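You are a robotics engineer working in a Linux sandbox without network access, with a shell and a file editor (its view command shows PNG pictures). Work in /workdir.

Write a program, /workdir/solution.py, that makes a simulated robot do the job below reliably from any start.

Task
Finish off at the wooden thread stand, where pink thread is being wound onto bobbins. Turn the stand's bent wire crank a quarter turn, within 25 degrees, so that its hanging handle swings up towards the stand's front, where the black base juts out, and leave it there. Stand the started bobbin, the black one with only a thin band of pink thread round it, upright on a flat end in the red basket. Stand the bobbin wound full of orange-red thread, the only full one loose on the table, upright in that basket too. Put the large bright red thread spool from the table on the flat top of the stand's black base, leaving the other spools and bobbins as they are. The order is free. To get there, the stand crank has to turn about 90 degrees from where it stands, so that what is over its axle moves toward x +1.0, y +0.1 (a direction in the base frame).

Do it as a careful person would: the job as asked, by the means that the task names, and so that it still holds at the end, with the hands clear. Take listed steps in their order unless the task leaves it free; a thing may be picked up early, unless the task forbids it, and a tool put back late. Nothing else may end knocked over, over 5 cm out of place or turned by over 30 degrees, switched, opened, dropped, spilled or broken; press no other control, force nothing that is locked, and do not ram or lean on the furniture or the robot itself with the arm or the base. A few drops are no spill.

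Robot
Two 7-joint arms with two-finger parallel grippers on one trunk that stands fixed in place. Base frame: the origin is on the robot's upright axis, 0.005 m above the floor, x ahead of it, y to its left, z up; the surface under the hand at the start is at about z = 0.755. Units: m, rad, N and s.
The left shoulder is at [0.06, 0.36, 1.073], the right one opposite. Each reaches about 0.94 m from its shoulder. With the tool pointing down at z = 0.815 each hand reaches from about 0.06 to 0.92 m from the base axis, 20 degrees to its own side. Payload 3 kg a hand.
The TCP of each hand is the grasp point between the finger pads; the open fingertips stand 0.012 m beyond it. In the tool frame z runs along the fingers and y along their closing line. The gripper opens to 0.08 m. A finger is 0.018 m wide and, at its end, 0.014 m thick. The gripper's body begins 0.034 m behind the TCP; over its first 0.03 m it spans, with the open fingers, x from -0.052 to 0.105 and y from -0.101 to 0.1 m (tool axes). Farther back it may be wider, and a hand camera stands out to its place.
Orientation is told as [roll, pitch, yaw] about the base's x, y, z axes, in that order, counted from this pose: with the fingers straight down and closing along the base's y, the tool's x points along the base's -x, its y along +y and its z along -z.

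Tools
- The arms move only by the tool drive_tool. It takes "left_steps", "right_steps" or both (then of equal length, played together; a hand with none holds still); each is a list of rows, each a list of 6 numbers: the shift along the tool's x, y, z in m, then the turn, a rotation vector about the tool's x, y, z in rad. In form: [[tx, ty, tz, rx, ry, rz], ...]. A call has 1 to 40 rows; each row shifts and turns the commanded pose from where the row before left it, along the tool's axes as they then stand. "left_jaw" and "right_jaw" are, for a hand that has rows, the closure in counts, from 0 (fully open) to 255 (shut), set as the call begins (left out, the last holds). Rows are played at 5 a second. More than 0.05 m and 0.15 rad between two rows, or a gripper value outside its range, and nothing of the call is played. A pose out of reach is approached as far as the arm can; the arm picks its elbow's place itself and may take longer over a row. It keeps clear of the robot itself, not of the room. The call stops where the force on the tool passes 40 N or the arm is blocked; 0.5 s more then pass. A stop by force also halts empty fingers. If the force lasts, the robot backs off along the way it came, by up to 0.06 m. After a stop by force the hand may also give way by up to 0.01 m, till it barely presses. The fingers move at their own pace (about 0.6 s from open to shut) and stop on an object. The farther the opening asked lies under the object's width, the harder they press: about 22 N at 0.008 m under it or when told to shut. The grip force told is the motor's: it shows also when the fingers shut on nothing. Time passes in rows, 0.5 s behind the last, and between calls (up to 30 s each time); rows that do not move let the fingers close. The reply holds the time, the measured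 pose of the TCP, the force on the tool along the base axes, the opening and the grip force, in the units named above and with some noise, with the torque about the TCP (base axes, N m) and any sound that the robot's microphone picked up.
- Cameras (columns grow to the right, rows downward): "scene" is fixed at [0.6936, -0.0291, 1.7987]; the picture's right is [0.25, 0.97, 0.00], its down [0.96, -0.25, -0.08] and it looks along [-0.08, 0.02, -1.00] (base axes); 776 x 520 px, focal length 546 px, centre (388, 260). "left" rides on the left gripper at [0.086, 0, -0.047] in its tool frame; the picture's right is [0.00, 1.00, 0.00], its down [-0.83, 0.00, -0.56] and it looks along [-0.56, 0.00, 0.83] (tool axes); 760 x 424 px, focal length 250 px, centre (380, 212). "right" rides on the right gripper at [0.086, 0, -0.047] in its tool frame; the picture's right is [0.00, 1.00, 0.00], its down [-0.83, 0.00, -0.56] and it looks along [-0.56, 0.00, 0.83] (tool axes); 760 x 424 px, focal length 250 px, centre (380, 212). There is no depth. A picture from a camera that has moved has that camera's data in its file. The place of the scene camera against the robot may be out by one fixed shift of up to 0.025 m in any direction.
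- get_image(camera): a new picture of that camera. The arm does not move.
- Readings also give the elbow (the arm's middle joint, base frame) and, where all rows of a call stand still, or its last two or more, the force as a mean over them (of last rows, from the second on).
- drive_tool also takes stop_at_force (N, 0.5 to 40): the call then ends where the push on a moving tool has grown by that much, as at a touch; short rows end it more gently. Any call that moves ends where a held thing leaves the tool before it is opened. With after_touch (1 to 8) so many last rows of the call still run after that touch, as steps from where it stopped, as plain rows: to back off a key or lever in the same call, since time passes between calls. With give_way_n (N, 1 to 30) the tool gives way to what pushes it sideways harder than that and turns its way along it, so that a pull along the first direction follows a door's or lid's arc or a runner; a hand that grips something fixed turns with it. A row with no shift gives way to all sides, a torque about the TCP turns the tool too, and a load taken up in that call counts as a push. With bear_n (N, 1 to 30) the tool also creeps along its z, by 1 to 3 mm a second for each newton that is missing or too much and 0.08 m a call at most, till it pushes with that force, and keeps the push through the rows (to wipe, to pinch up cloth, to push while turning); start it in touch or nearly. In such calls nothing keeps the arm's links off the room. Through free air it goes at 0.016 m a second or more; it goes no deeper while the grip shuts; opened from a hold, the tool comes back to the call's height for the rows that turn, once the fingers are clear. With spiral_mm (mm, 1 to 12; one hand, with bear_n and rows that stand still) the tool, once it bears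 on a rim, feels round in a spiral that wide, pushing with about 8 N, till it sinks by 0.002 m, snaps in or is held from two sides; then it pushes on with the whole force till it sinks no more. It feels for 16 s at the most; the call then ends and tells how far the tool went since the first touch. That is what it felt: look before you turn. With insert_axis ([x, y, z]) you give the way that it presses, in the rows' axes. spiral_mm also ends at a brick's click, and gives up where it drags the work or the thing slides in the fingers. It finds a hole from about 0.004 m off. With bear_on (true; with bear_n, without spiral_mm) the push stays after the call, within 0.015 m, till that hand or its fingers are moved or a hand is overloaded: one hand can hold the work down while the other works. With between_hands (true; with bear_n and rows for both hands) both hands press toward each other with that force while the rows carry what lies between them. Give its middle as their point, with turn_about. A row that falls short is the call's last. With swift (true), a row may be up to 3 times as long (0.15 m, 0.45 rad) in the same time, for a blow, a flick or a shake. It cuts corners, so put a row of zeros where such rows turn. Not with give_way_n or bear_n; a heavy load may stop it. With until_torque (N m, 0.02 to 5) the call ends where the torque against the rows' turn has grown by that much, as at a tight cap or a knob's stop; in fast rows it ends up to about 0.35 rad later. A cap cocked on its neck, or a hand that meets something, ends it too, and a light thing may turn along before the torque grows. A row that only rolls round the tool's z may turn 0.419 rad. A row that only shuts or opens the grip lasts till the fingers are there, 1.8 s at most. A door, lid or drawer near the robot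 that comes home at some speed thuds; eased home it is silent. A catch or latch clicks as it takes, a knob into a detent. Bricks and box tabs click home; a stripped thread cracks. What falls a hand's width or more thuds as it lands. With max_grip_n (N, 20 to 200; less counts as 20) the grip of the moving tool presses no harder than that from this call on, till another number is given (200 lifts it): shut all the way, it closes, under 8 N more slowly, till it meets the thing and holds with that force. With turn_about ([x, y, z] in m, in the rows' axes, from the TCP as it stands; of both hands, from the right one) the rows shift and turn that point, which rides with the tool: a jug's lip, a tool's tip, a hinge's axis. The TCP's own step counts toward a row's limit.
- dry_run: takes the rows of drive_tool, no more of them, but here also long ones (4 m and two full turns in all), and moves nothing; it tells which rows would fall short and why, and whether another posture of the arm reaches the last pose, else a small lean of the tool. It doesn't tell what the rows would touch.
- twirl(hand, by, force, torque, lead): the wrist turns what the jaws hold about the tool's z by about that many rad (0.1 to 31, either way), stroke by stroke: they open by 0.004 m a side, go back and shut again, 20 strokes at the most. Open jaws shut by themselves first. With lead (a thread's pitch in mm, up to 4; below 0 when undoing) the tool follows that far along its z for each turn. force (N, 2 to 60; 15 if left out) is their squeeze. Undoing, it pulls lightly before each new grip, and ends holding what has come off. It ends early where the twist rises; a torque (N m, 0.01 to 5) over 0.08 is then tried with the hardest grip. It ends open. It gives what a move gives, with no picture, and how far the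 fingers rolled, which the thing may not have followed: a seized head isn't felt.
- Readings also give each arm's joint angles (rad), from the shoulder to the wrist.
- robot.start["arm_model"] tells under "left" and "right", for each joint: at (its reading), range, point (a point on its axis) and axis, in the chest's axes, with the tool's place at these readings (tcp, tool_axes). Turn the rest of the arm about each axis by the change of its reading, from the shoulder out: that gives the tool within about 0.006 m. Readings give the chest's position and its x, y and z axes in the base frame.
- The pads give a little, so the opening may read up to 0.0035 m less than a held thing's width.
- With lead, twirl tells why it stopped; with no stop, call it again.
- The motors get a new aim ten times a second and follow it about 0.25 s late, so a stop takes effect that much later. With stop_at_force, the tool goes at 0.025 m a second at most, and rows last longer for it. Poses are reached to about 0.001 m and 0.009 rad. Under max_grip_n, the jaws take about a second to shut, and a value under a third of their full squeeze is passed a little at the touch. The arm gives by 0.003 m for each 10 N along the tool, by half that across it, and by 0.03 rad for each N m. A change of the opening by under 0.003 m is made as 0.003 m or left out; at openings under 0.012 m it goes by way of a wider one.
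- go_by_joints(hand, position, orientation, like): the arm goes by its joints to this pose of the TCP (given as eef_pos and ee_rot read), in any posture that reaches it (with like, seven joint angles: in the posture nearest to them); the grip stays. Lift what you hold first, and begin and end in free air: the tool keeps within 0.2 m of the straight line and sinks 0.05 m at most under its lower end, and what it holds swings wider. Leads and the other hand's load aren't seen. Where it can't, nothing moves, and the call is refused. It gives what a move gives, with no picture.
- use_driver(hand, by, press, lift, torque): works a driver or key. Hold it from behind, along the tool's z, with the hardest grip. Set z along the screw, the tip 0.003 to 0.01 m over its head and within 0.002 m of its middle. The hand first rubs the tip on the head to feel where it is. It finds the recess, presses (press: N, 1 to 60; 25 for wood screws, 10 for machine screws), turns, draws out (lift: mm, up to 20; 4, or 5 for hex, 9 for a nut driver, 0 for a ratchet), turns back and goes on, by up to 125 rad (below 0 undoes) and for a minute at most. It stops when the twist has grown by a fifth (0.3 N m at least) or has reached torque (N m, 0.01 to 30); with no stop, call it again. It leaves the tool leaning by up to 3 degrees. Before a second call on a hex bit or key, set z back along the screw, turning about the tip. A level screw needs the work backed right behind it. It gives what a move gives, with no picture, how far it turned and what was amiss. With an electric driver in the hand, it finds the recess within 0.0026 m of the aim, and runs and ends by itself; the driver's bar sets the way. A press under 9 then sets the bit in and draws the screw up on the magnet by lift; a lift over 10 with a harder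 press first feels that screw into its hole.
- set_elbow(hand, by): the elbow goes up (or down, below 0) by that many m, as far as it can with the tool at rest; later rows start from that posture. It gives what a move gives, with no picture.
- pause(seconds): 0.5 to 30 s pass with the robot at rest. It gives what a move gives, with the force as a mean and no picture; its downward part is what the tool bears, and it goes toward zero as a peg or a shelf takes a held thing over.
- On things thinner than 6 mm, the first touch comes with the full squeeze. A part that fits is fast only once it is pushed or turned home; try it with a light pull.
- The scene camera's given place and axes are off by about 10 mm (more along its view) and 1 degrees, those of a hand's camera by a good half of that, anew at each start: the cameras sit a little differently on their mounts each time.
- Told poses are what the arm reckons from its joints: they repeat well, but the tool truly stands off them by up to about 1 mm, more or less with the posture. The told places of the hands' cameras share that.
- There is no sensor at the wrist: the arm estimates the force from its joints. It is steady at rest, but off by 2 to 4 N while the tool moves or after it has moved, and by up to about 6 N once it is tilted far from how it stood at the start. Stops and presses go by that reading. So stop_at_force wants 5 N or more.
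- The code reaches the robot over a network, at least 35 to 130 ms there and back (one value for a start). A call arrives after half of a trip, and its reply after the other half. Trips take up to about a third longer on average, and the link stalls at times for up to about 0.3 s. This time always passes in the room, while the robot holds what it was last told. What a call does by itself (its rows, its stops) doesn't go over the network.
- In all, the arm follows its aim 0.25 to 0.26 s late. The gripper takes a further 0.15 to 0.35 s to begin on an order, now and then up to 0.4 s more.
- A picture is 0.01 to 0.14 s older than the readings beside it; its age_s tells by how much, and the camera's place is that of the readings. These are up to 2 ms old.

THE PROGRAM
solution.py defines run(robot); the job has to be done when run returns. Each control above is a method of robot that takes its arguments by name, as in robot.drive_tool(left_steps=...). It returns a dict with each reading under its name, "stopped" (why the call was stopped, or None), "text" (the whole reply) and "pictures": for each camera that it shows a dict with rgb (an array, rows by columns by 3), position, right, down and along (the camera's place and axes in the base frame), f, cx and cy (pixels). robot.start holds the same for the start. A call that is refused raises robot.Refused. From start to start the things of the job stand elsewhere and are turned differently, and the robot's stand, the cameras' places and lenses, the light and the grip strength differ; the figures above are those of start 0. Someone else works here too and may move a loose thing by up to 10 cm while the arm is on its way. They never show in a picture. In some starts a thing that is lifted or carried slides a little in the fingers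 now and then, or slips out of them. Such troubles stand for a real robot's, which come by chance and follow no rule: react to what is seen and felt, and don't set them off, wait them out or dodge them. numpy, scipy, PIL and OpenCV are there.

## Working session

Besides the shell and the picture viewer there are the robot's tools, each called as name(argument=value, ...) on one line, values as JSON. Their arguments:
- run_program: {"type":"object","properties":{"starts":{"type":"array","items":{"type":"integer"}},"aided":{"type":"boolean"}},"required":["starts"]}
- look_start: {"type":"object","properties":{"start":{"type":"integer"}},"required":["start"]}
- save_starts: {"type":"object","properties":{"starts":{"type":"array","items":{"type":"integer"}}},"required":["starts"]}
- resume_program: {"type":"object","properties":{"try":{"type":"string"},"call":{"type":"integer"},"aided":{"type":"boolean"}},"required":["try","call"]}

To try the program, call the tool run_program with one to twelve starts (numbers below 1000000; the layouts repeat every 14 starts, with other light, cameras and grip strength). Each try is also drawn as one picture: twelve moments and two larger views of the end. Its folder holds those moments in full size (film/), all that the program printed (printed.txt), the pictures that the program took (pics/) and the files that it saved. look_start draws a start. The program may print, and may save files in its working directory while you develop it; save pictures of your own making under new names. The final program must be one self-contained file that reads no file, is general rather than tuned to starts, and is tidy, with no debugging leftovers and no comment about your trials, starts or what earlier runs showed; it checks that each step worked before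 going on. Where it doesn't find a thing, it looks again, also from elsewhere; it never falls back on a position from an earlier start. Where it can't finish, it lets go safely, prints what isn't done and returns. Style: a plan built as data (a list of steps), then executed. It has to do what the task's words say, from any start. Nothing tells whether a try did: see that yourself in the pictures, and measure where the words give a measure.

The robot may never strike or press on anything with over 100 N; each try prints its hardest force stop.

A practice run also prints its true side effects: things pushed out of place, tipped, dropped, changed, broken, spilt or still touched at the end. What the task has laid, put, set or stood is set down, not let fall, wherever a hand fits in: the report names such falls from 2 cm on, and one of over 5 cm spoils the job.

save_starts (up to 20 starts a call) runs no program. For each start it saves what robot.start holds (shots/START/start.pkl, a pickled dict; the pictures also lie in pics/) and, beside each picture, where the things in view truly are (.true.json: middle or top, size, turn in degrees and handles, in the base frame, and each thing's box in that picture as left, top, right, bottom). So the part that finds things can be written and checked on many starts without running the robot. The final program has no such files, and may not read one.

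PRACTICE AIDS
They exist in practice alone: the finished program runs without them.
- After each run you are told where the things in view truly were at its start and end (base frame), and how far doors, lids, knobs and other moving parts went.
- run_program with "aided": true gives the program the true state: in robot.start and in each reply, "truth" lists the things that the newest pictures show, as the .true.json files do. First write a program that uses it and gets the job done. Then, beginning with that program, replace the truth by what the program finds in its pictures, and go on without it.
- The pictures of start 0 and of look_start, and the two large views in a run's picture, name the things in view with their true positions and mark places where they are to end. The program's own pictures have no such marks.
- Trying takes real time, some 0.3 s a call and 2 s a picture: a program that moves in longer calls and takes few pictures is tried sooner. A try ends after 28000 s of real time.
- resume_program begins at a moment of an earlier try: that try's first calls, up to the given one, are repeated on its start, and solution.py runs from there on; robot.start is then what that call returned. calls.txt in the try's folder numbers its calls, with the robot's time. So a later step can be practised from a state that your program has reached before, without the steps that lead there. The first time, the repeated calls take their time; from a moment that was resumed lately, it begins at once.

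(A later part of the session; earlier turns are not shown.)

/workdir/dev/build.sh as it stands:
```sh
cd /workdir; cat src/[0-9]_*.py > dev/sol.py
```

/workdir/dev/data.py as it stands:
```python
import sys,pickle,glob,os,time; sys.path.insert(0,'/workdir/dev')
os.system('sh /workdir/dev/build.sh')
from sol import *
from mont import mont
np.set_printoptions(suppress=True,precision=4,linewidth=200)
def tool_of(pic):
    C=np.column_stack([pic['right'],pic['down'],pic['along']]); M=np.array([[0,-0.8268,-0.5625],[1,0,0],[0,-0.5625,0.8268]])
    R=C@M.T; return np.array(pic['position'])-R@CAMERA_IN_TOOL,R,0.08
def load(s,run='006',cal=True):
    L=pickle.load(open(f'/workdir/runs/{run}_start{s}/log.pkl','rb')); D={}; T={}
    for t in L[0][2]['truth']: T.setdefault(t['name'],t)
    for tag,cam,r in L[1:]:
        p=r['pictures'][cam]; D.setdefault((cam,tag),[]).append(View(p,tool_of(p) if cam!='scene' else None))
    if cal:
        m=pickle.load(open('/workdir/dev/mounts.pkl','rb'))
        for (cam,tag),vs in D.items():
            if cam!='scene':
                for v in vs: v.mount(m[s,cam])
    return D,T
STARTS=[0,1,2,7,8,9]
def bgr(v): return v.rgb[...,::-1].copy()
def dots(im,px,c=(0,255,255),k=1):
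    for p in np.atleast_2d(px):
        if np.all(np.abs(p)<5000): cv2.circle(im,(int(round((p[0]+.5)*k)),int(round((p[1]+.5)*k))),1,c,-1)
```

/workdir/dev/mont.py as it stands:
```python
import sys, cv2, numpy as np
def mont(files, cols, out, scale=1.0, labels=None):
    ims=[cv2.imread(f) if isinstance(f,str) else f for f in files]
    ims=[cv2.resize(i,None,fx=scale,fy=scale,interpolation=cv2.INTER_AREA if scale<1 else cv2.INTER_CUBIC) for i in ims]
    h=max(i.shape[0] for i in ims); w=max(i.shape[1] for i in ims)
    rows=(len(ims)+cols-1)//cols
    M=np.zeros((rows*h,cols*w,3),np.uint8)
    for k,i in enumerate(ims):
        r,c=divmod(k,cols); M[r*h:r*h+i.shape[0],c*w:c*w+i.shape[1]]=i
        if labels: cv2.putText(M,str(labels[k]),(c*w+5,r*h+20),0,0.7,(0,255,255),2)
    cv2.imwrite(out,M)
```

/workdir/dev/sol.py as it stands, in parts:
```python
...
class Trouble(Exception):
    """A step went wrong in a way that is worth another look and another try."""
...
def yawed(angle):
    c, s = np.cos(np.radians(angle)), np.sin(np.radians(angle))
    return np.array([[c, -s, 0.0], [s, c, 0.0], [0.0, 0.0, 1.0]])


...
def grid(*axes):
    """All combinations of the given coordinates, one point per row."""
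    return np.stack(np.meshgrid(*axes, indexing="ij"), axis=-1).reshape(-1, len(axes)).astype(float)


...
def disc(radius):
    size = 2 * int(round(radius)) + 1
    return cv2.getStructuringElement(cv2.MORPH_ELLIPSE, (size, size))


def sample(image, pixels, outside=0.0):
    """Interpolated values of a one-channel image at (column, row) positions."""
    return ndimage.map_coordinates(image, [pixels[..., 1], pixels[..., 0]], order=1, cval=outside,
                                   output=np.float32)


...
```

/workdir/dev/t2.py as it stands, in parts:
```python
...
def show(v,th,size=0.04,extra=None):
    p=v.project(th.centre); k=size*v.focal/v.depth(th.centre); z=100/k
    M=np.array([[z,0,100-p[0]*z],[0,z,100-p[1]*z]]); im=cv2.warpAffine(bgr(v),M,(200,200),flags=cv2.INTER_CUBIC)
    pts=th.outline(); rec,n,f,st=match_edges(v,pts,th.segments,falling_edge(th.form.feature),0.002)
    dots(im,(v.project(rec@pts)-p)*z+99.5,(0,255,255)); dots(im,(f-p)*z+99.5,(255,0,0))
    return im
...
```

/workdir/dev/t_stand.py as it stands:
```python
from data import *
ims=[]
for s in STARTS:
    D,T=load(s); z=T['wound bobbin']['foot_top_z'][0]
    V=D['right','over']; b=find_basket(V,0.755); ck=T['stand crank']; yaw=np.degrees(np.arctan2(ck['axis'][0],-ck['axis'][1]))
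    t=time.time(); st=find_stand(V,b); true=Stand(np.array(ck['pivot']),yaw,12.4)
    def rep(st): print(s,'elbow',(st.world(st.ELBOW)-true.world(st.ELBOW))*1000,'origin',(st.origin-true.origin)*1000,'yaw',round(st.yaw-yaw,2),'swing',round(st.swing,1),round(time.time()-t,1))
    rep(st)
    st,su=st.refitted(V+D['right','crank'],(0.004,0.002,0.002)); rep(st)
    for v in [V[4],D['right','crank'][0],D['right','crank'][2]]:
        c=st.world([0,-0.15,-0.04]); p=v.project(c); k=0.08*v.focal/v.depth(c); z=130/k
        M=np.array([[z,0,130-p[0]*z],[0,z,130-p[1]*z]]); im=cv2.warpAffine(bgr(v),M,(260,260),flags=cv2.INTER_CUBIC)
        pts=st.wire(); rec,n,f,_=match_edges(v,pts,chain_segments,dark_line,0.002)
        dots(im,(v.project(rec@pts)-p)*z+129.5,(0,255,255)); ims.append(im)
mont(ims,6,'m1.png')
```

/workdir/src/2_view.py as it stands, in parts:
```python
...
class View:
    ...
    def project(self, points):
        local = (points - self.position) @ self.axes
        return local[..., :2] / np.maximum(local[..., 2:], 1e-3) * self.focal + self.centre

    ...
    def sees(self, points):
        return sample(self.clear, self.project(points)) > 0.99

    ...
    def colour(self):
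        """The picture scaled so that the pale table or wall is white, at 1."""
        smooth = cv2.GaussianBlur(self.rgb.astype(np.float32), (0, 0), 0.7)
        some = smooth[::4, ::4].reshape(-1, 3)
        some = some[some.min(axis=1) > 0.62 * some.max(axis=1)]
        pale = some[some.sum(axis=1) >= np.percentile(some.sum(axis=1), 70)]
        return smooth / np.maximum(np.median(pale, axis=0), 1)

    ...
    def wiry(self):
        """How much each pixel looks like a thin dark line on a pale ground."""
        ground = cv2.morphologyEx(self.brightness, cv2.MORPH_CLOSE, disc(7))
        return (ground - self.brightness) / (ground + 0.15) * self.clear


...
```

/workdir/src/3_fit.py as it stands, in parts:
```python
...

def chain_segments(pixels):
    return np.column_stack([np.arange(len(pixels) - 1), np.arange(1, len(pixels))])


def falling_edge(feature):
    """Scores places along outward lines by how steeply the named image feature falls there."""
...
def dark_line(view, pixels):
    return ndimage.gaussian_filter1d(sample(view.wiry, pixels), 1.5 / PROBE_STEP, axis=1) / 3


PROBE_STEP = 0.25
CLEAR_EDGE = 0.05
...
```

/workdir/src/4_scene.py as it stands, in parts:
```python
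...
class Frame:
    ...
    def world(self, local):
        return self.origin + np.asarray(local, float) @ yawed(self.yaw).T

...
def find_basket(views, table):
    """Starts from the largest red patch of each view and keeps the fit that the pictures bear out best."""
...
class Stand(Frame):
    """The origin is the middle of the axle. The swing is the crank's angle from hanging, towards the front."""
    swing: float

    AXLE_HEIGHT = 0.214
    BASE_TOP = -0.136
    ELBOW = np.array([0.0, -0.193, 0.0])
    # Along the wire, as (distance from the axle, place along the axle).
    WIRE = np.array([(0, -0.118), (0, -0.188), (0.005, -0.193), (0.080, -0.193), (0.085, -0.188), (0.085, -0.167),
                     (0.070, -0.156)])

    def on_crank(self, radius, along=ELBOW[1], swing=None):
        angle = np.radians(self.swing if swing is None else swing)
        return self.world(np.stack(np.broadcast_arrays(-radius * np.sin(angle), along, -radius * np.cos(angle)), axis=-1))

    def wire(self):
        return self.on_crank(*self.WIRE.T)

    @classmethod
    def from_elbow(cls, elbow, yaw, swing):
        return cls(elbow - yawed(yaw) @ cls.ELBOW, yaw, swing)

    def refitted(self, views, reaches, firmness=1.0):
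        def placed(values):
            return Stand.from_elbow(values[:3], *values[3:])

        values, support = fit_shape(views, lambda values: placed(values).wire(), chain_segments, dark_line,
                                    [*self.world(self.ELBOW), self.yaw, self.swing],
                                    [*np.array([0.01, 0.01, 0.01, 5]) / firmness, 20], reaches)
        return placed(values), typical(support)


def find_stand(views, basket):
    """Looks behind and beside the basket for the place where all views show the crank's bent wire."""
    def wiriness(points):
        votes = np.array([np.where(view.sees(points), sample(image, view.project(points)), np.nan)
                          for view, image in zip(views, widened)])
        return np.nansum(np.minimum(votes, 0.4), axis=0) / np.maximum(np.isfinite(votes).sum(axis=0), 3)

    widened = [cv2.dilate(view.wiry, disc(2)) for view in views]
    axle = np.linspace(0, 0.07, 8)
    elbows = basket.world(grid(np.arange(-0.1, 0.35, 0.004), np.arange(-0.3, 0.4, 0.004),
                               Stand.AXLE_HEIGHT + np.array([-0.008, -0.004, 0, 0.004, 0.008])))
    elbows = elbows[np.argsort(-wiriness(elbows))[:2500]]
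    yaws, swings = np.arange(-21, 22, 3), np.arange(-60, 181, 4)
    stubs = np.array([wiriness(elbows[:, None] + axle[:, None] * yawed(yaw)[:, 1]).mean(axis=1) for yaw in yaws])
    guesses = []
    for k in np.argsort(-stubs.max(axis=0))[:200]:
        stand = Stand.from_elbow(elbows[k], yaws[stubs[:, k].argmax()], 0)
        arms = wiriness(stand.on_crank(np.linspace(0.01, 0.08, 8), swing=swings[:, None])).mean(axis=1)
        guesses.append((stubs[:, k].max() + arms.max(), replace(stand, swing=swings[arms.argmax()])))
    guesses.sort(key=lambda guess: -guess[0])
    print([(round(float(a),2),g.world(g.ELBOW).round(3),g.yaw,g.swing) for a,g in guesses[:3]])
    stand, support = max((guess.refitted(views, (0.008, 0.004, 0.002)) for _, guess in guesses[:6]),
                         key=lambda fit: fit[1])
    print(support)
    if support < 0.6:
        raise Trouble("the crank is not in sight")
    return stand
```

View /workdir/dev/m1.png

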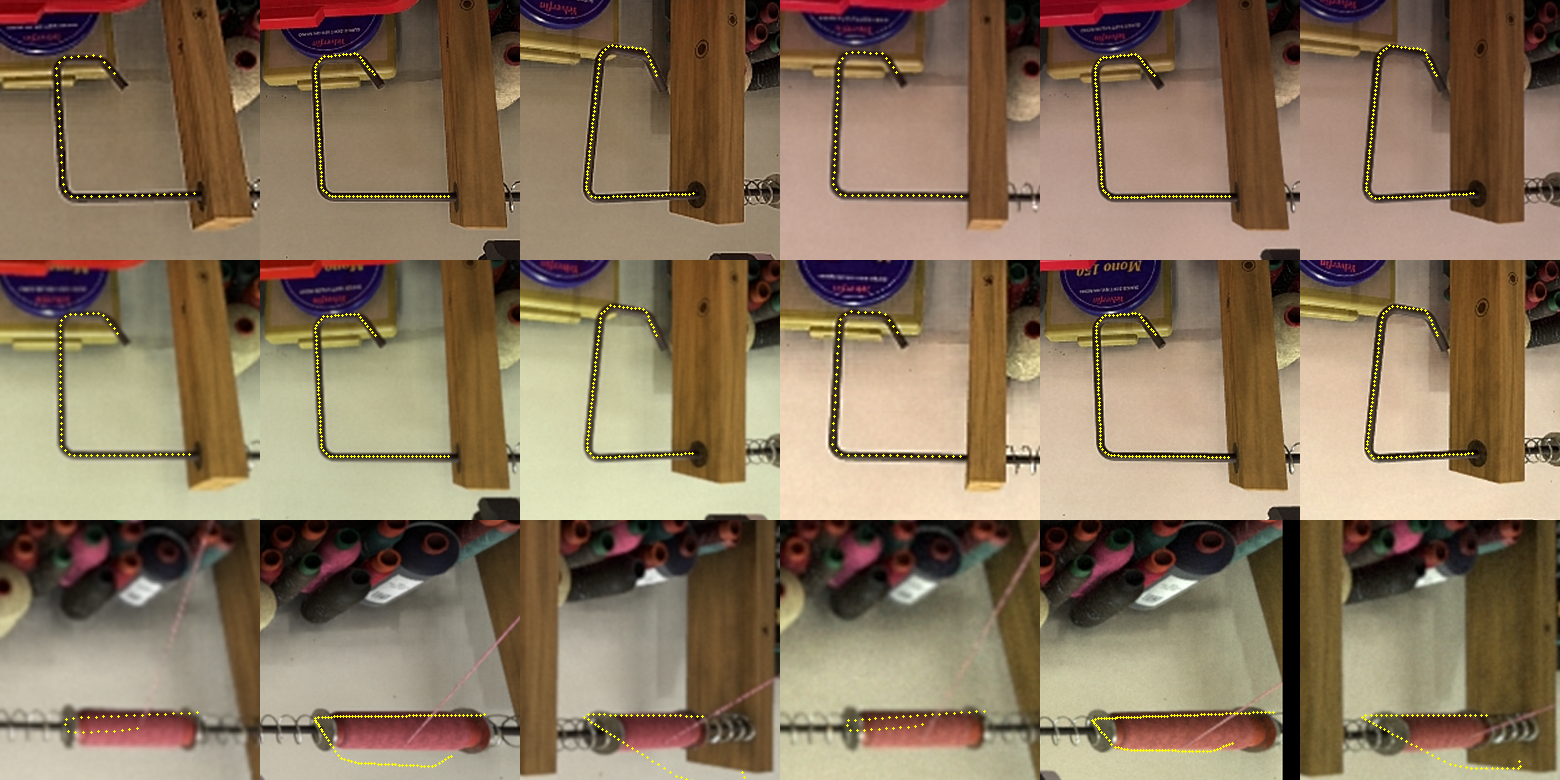

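```bash
cd /workdir && python - <<'EOF'
p='src/2_view.py'; s=open(p).read()
s=s.replace('''        return (ground - self.brightness) / (ground + 0.15) * self.clear
''','''        contrast = np.minimum((ground - self.brightness) / (ground + 0.1), 0.45) / 0.45
        return cv2.GaussianBlur(contrast * self.clear, (0, 0), 1.8)
''')
open(p,'w').write(s)
p='src/3_fit.py'; s=open(p).read()
s=s.replace('''def chain_segments(pixels):
    return np.column_stack([np.arange(len(pixels) - 1), np.arange(1, len(pixels))])


''','')
s=s.replace('''    return ndimage.gaussian_filter1d(sample(view.wiry, pixels), 1.5 / PROBE_STEP, axis=1) / 3
''','''    return sample(view.wiry, pixels) * CLEAR_EDGE / 0.6
''')
open(p,'w').write(s)
p='src/4_scene.py'; s=open(p).read()
s=s.replace('''    # Along the wire, as (distance from the axle, place along the axle).
    WIRE = np.array([(0, -0.118), (0, -0.188), (0.005, -0.193), (0.080, -0.193), (0.085, -0.188), (0.085, -0.167),
                     (0.070, -0.156)])
''','''    # Corners of the wire as (distance from the axle, place along it), and the stretches between them that show.
    WIRE = np.array([(0, 0.080), (0, 0.050), (0, -0.055), (0, -0.085), (0, -0.125), (0, -0.186), (0.007, -0.193),
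                     (0.078, -0.193), (0.085, -0.186), (0.085, -0.169), (0.082, -0.164), (0.068, -0.154)])
    STRETCHES = np.array([(0, 1), (2, 3), (4, 5), (6, 7), (8, 9), (10, 11)])
''')
s=s.replace("placed(values).wire(), chain_segments, dark_line,","placed(values).wire(), lambda _: self.STRETCHES, dark_line,")
s=s.replace('''sample(image, view.project(points)), np.nan)
                          for view, image in zip(views, widened)])
        return np.nansum(np.minimum(votes, 0.4), axis=0) / np.maximum(np.isfinite(votes).sum(axis=0), 3)

    widened = [cv2.dilate(view.wiry, disc(2)) for view in views]
    axle = np.linspace(0, 0.07, 8)
''','''sample(view.wiry, view.project(points)), np.nan)
                          for view in views])
        return np.nansum(votes, axis=0) / np.maximum(np.isfinite(votes).sum(axis=0), 3)

    axle = np.array([0.01, 0.02, 0.03, 0.04, 0.05, 0.06, 0.115, 0.13, 0.25, 0.265])
''')
s=s.replace("np.arange(-21, 22, 3)","np.arange(-21, 22, 1.5)")
open(p,'w').write(s)
EOF
cd dev && sed -i 's/chain_segments/lambda _:st.STRETCHES/; s/c=st.world(\[0,-0.15,-0.04\])/c=st.world([0,-0.06,-0.04])/; s/k=0.08\*/k=0.16*/; s/z=130\/k/z=250\/k/; s/130-p\[0\]/250-p[0]/; s/(260,260)/(500,260)/; s/+129.5/+[249.5,129.5]/; s/mont(ims,6/mont(ims,3/' t_stand.py && python t_stand.py
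```

```text
[(1.33, array([0.931, 0.082, 0.961]), np.float64(3.0), np.int64(108)), (1.32, array([0.934, 0.087, 0.961]), np.float64(7.5), np.int64(104)), (1.32, array([0.931, 0.078, 0.961]), np.float64(3.0), np.int64(108))]
0.9151127537091573
0 elbow [-26.3809 163.5941  -5.8583] origin [  5.3189 164.4948  -5.8583] yaw -9.43 swing 109.4 1.4
0 elbow [-25.6644 168.1468  -6.7182] origin [  6.6104 169.0157  -6.7182] yaw -9.6 swing 109.9 1.6
[(1.3, array([ 0.913, -0.072,  0.968]), np.float64(-9.0), np.int64(104)), (1.3, array([ 0.908, -0.075,  0.968]), np.float64(-13.5), np.int64(104)), (1.29, array([ 0.888, -0.226,  0.972]), np.float64(-7.5), np.int64(16))]
0.9961167
1 elbow [-1.1828 -1.0093 -0.8467] origin [ 0.5345 -1.1544 -0.8467] yaw -0.51 swing 13.4 2.0
1 elbow [-0.5751 -1.1499 -0.5645] origin [-0.2705 -1.1745 -0.5645] yaw -0.09 swing 13.5 2.1
[(1.23, array([ 0.856, -0.133,  0.979]), np.float64(-1.5), np.int64(8)), (1.13, array([ 0.848, -0.132,  0.983]), np.float64(-1.5), np.int64(-4)), (1.13, array([ 0.864, -0.133,  0.975]), np.float64(-3.0), np.int64(20))]
0.96451527
2 elbow [-1.1906 -1.2185  0.3701] origin [ 3.371  -1.2268  0.3701] yaw -1.35 swing 12.8 1.5
2 elbow [-0.9461 -1.1967  0.4525] origin [ 3.1067 -1.1987  0.4525] yaw -1.2 swing 12.9 1.6
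[(1.36, array([ 0.946, -0.092,  0.967]), np.float64(-16.5), np.int64(108)), (1.36, array([ 0.957, -0.094,  0.967]), np.float64(3.0), np.int64(108)), (1.36, array([ 0.962, -0.091,  0.967]), np.float64(4.5), np.int64(108))]
0.9840327699979147
7 elbow [ 36.0084 150.3269  -7.7163] origin [  4.2541 150.908   -7.7163] yaw 9.44 swing 106.7 1.5
7 elbow [ 34.7866 148.1339  -7.4272] origin [  3.1507 148.7225  -7.4272] yaw 9.4 swing 106.8 1.7
[(1.36, array([ 0.96 , -0.039,  0.959]), np.float64(-6.0), np.int64(104)), (1.35, array([ 0.964, -0.04 ,  0.959]), np.float64(-6.0), np.int64(104)), (1.35, array([ 0.959, -0.043,  0.959]), np.float64(-7.5), np.int64(104))]
0.9716750383377075
8 elbow [ 40.1545 154.7112  -8.9017] origin [ 46.419  153.9112  -8.9017] yaw -1.87 swing 104.0 1.4
8 elbow [ 36.9889 156.7734  -8.3344] origin [ 47.4003 155.3286  -8.3344] yaw -3.12 swing 103.8 1.6
[(1.34, array([ 0.94 , -0.018,  0.972]), np.float64(-7.5), np.int64(104)), (1.33, array([ 0.936, -0.017,  0.972]), np.float64(-9.0), np.int64(104)), (1.32, array([ 0.94 , -0.014,  0.972]), np.float64(-7.5), np.int64(104))]
0.9777719577153524
9 elbow [ 25.4491 156.2068  -8.1355] origin [ 41.2661 154.2817  -8.1355] yaw -4.73 swing 103.8 1.4
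9 elbow [ 28.3384 158.707   -8.9069] origin [ 41.7818 157.1556  -8.9069] yaw -4.02 swing 103.4 1.5
```

View /workdir/dev/m1.png

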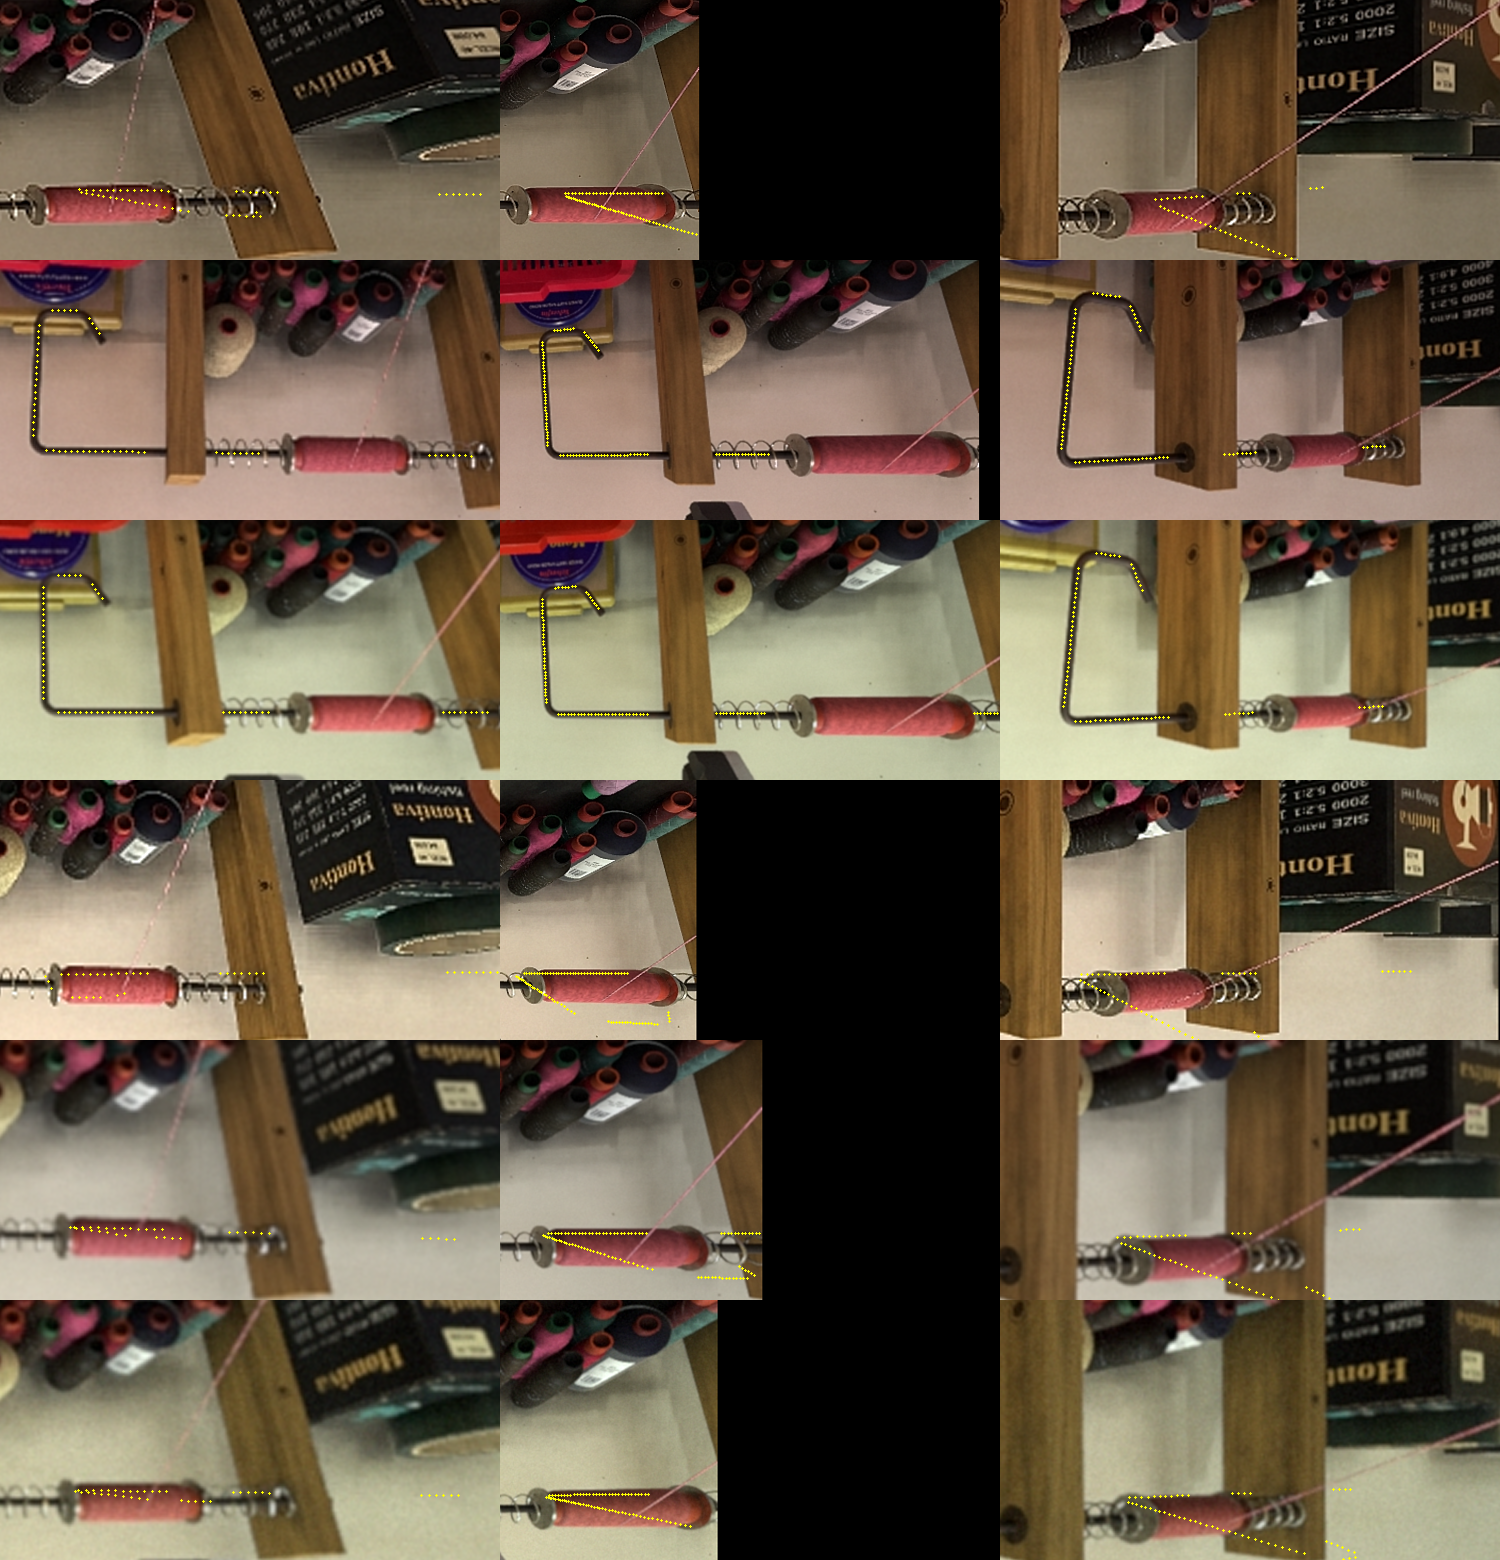

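```bash
cd /workdir && python - <<'EOF'
p='src/2_view.py'; s=open(p).read()
s=s.replace('''        ground = cv2.morphologyEx(self.brightness, cv2.MORPH_CLOSE, disc(7))
        contrast = np.minimum((ground - self.brightness) / (ground + 0.1), 0.45) / 0.45
''','''        shade = self.colour.max(axis=2)
        ground = cv2.morphologyEx(shade, cv2.MORPH_CLOSE, disc(7))
        contrast = np.minimum((ground - shade) / (ground + 0.1), 0.45) / 0.45
''')
open(p,'w').write(s)
p='src/4_scene.py'; s=open(p).read()
a=s.index('def find_stand')
s=s[:a]+'''def agreed(views, feature, points):
    """The mean of an image feature over the views of each point; less where fewer than three show it."""
    seen = np.array([view.sees(points) for view in views])
    values = np.array([sample(getattr(view, feature), view.project(points)) for view in views])
    return (values * seen).sum(axis=0) / np.maximum(seen.sum(axis=0), min(3, len(views)))


def find_stand(views, basket):
    """Looks around the basket for the crank's bent wire, with the pink supply spool on its axle."""
    elbows = basket.world(grid(np.arange(-0.1, 0.35, 0.003), np.arange(-0.3, 0.4, 0.003),
                               Stand.AXLE_HEIGHT + np.array([-0.006, -0.003, 0, 0.003, 0.006])))
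    elbows = elbows[np.argsort(-agreed(views, "wiry", elbows))[:3000]]
    yaws = np.arange(-24, 25, 1.5)
    bare, wound = np.array([0.01, 0.025, 0.04, 0.055, 0.115, 0.13]), np.array([0.17, 0.19, 0.21])
    axles = np.array([agreed(views, "wiry", elbows[:, None] + bare[:, None] * yawed(yaw)[:, 1]).mean(axis=1)
                      + agreed(views, "redness", elbows[:, None] + wound[:, None] * yawed(yaw)[:, 1]).min(axis=1)
                      for yaw in yaws])
    guesses = []
    for k in np.argsort(-axles.max(axis=0))[:150]:
        stand, merit = Stand.from_elbow(elbows[k], yaws[axles[:, k].argmax()], 0).swung(views, -45, 60)
        guesses.append((axles[:, k].max() + merit, stand))
    guesses.sort(key=lambda guess: -guess[0])
    print([(round(float(a),2),g.world(g.ELBOW).round(3),g.yaw,g.swing) for a,g in guesses[:150:37]])
    stand, support = max((guess.refitted(views, (0.008, 0.004, 0.002)) for _, guess in guesses[:3]),
                         key=lambda fit: fit[1])
    print(support)
    if support < 0.6:
        raise Trouble("the crank is not in sight")
    return stand


'''
s=s.replace('''    def refitted(self, views, reaches, firmness''','''    def swung(self, views, least, most):
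        """The same stand with the swing at which the views show the crank's arm best, and how well they do."""
        swings = np.arange(least, most, 2.0)[:, None]
        arm = self.on_crank(np.linspace(0.02, 0.08, 7), swing=swings)
        handle = self.on_crank(0.085, np.array([-0.18, -0.17]), swings)
        merits = agreed(views, "wiry", np.concatenate([arm, handle], axis=1)).mean(axis=1)
        return replace(self, swing=swings[merits.argmax(), 0]), merits.max()

    def refitted(self, views, reaches, firmness''')
open(p,'w').write(s)
EOF
cd dev && python t_stand.py | sed 's/np.float64//g; s/array//g'
```

```text
[(1.62, ([ 0.941, -0.07 ,  0.969]), (6.0), (5.0)), (1.41, ([ 0.946, -0.058,  0.969]), (10.5), (-17.0)), (1.27, ([ 0.928, -0.053,  0.972]), (-1.5), (31.0)), (1.12, ([ 0.928, -0.047,  0.972]), (0.0), (25.0)), (1.01, ([ 0.936, -0.028,  0.969]), (-3.0), (17.0))]
0.9949813
0 elbow [0.4071 0.3229 0.1054] origin [-0.4222  0.229   0.1054] yaw 0.25 swing 13.0 1.7
0 elbow [0.6932 0.2274 0.0839] origin [0.0207 0.1515 0.0839] yaw 0.2 swing 13.1 1.8
[(1.72, ([ 0.888, -0.226,  0.973]), (-6.0), (13.0)), (1.42, ([ 0.89 , -0.214,  0.976]), (-1.5), (37.0)), (1.34, ([ 0.903, -0.21 ,  0.973]), (0.0), (-13.0)), (1.26, ([ 0.891, -0.205,  0.976]), (-4.5), (43.0)), (1.17, ([ 0.896, -0.194,  0.973]), (-9.0), (19.0))]
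0.99368656
1 elbow [-1.5749 -0.6857 -0.3669] origin [-1.1193 -0.7227 -0.3669] yaw -0.14 swing 13.0 2.3
1 elbow [-0.6991 -1.0399 -0.3821] origin [-0.9678 -1.0186 -0.3821] yaw 0.08 swing 13.4 2.5
[(1.63, ([ 0.857, -0.133,  0.979]), (0.0), (11.0)), (1.31, ([ 0.852, -0.117,  0.982]), (0.0), (-23.0)), (1.25, ([ 0.868, -0.11 ,  0.976]), (-3.0), (-21.0)), (1.19, ([ 0.865, -0.109,  0.979]), (0.0), (37.0)), (1.1, ([ 0.875, -0.095,  0.973]), (-1.5), (29.0))]
0.9777876
2 elbow [-0.9593 -1.1871  0.3667] origin [ 2.5278 -1.1837  0.3667] yaw -1.04 swing 13.3 1.9
2 elbow [-0.8455 -1.1615  0.4902] origin [ 2.5032 -1.1571  0.4902] yaw -0.99 swing 12.9 2.1
[(1.73, ([ 0.927, -0.24 ,  0.975]), (-4.5), (19.0)), (1.45, ([ 0.928, -0.231,  0.975]), (-4.5), (39.0)), (1.33, ([ 0.943, -0.231,  0.969]), (-6.0), (-17.0)), (1.22, ([ 0.948, -0.223,  0.969]), (-4.5), (-13.0)), (1.1, ([ 0.943, -0.216,  0.972]), (-7.5), (27.0))]
0.9990691
7 elbow [-0.4839 -0.918   1.4147] origin [-1.8656 -0.7834  1.4147] yaw 0.41 swing 14.5 1.7
7 elbow [-0.2674 -1.3627  1.3068] origin [-1.2909 -1.2621  1.3068] yaw 0.31 swing 14.1 1.9
[(1.51, ([ 0.92 , -0.191,  0.967]), (-7.5), (7.0)), (1.29, ([ 0.912, -0.184,  0.97 ]), (-7.5), (-15.0)), (1.14, ([ 0.921, -0.17 ,  0.967]), (-10.5), (-13.0)), (1.05, ([ 0.943, -0.165,  0.961]), (-7.5), (27.0)), (0.98, ([ 0.932, -0.157,  0.964]), (-13.5), (9.0))]
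0.9706571
8 elbow [ 1.2286 -0.9894 -0.2125] origin [ 0.8834 -0.9513 -0.2125] yaw 0.1 swing 13.1 2.1
8 elbow [ 0.6352 -1.1663  0.1768] origin [-0.0085 -1.0959  0.1768] yaw 0.19 swing 13.4 2.2
[(1.56, ([ 0.905, -0.166,  0.98 ]), (-7.5), (1.0)), (1.29, ([ 0.918, -0.156,  0.98 ]), (-1.5), (-13.0)), (1.21, ([ 0.94 , -0.15 ,  0.974]), (-1.5), (-7.0)), (1.07, ([ 0.914, -0.143,  0.98 ]), (-7.5), (29.0)), (1.0, ([ 0.93 , -0.139,  0.977]), (-4.5), (27.0))]
0.97516555
9 elbow [-0.0448  0.2111  0.5442] origin [-3.6423  0.4651  0.5442] yaw 1.07 swing 11.8 1.6
9 elbow [ 0.7522 -0.5561  0.2262] origin [-2.0716 -0.351   0.2262] yaw 0.84 swing 13.3 1.8
```

```bash
cd /workdir && sed -i '/^    print(/d' src/4_scene.py && cd dev && cat > t3.py <<'EOF'
from data import *
def ortho(v,F,xs,ys,z):
    P=F.world(grid(xs,ys,[z])); px=v.project(P).reshape(len(xs),len(ys),2).astype(np.float32)
    return cv2.remap((np.clip(v.colour[...,::-1],0,1.2)*210).astype(np.uint8),px[...,0],px[...,1],cv2.INTER_LINEAR)[::-1,::-1].copy()
if __name__=='__main__':
  ims=[]; im2=[]
  for s in STARTS:
    D,T=load(s); V=D['right','over']; b=find_basket(V,0.755); ck=T['stand crank']; yaw=np.degrees(np.arctan2(ck['axis'][0],-ck['axis'][1])); st=Stand(np.array(ck['pivot']),yaw,12.4)
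    for v in D['right','basket']: ims.append(ortho(v,b,np.arange(-0.14,0.08,0.001),np.arange(-0.125,0.125,0.001),0.004))
    for v in [D['left','over'][4]]+D['left','base']: im2.append(ortho(v,st,np.arange(-0.16,0.03,0.001),np.arange(-0.125,0.125,0.001),-0.136+0.009))
  mont(ims+im2,6,'m1.png')
EOF
python t3.py
```

```text
(no output)
```

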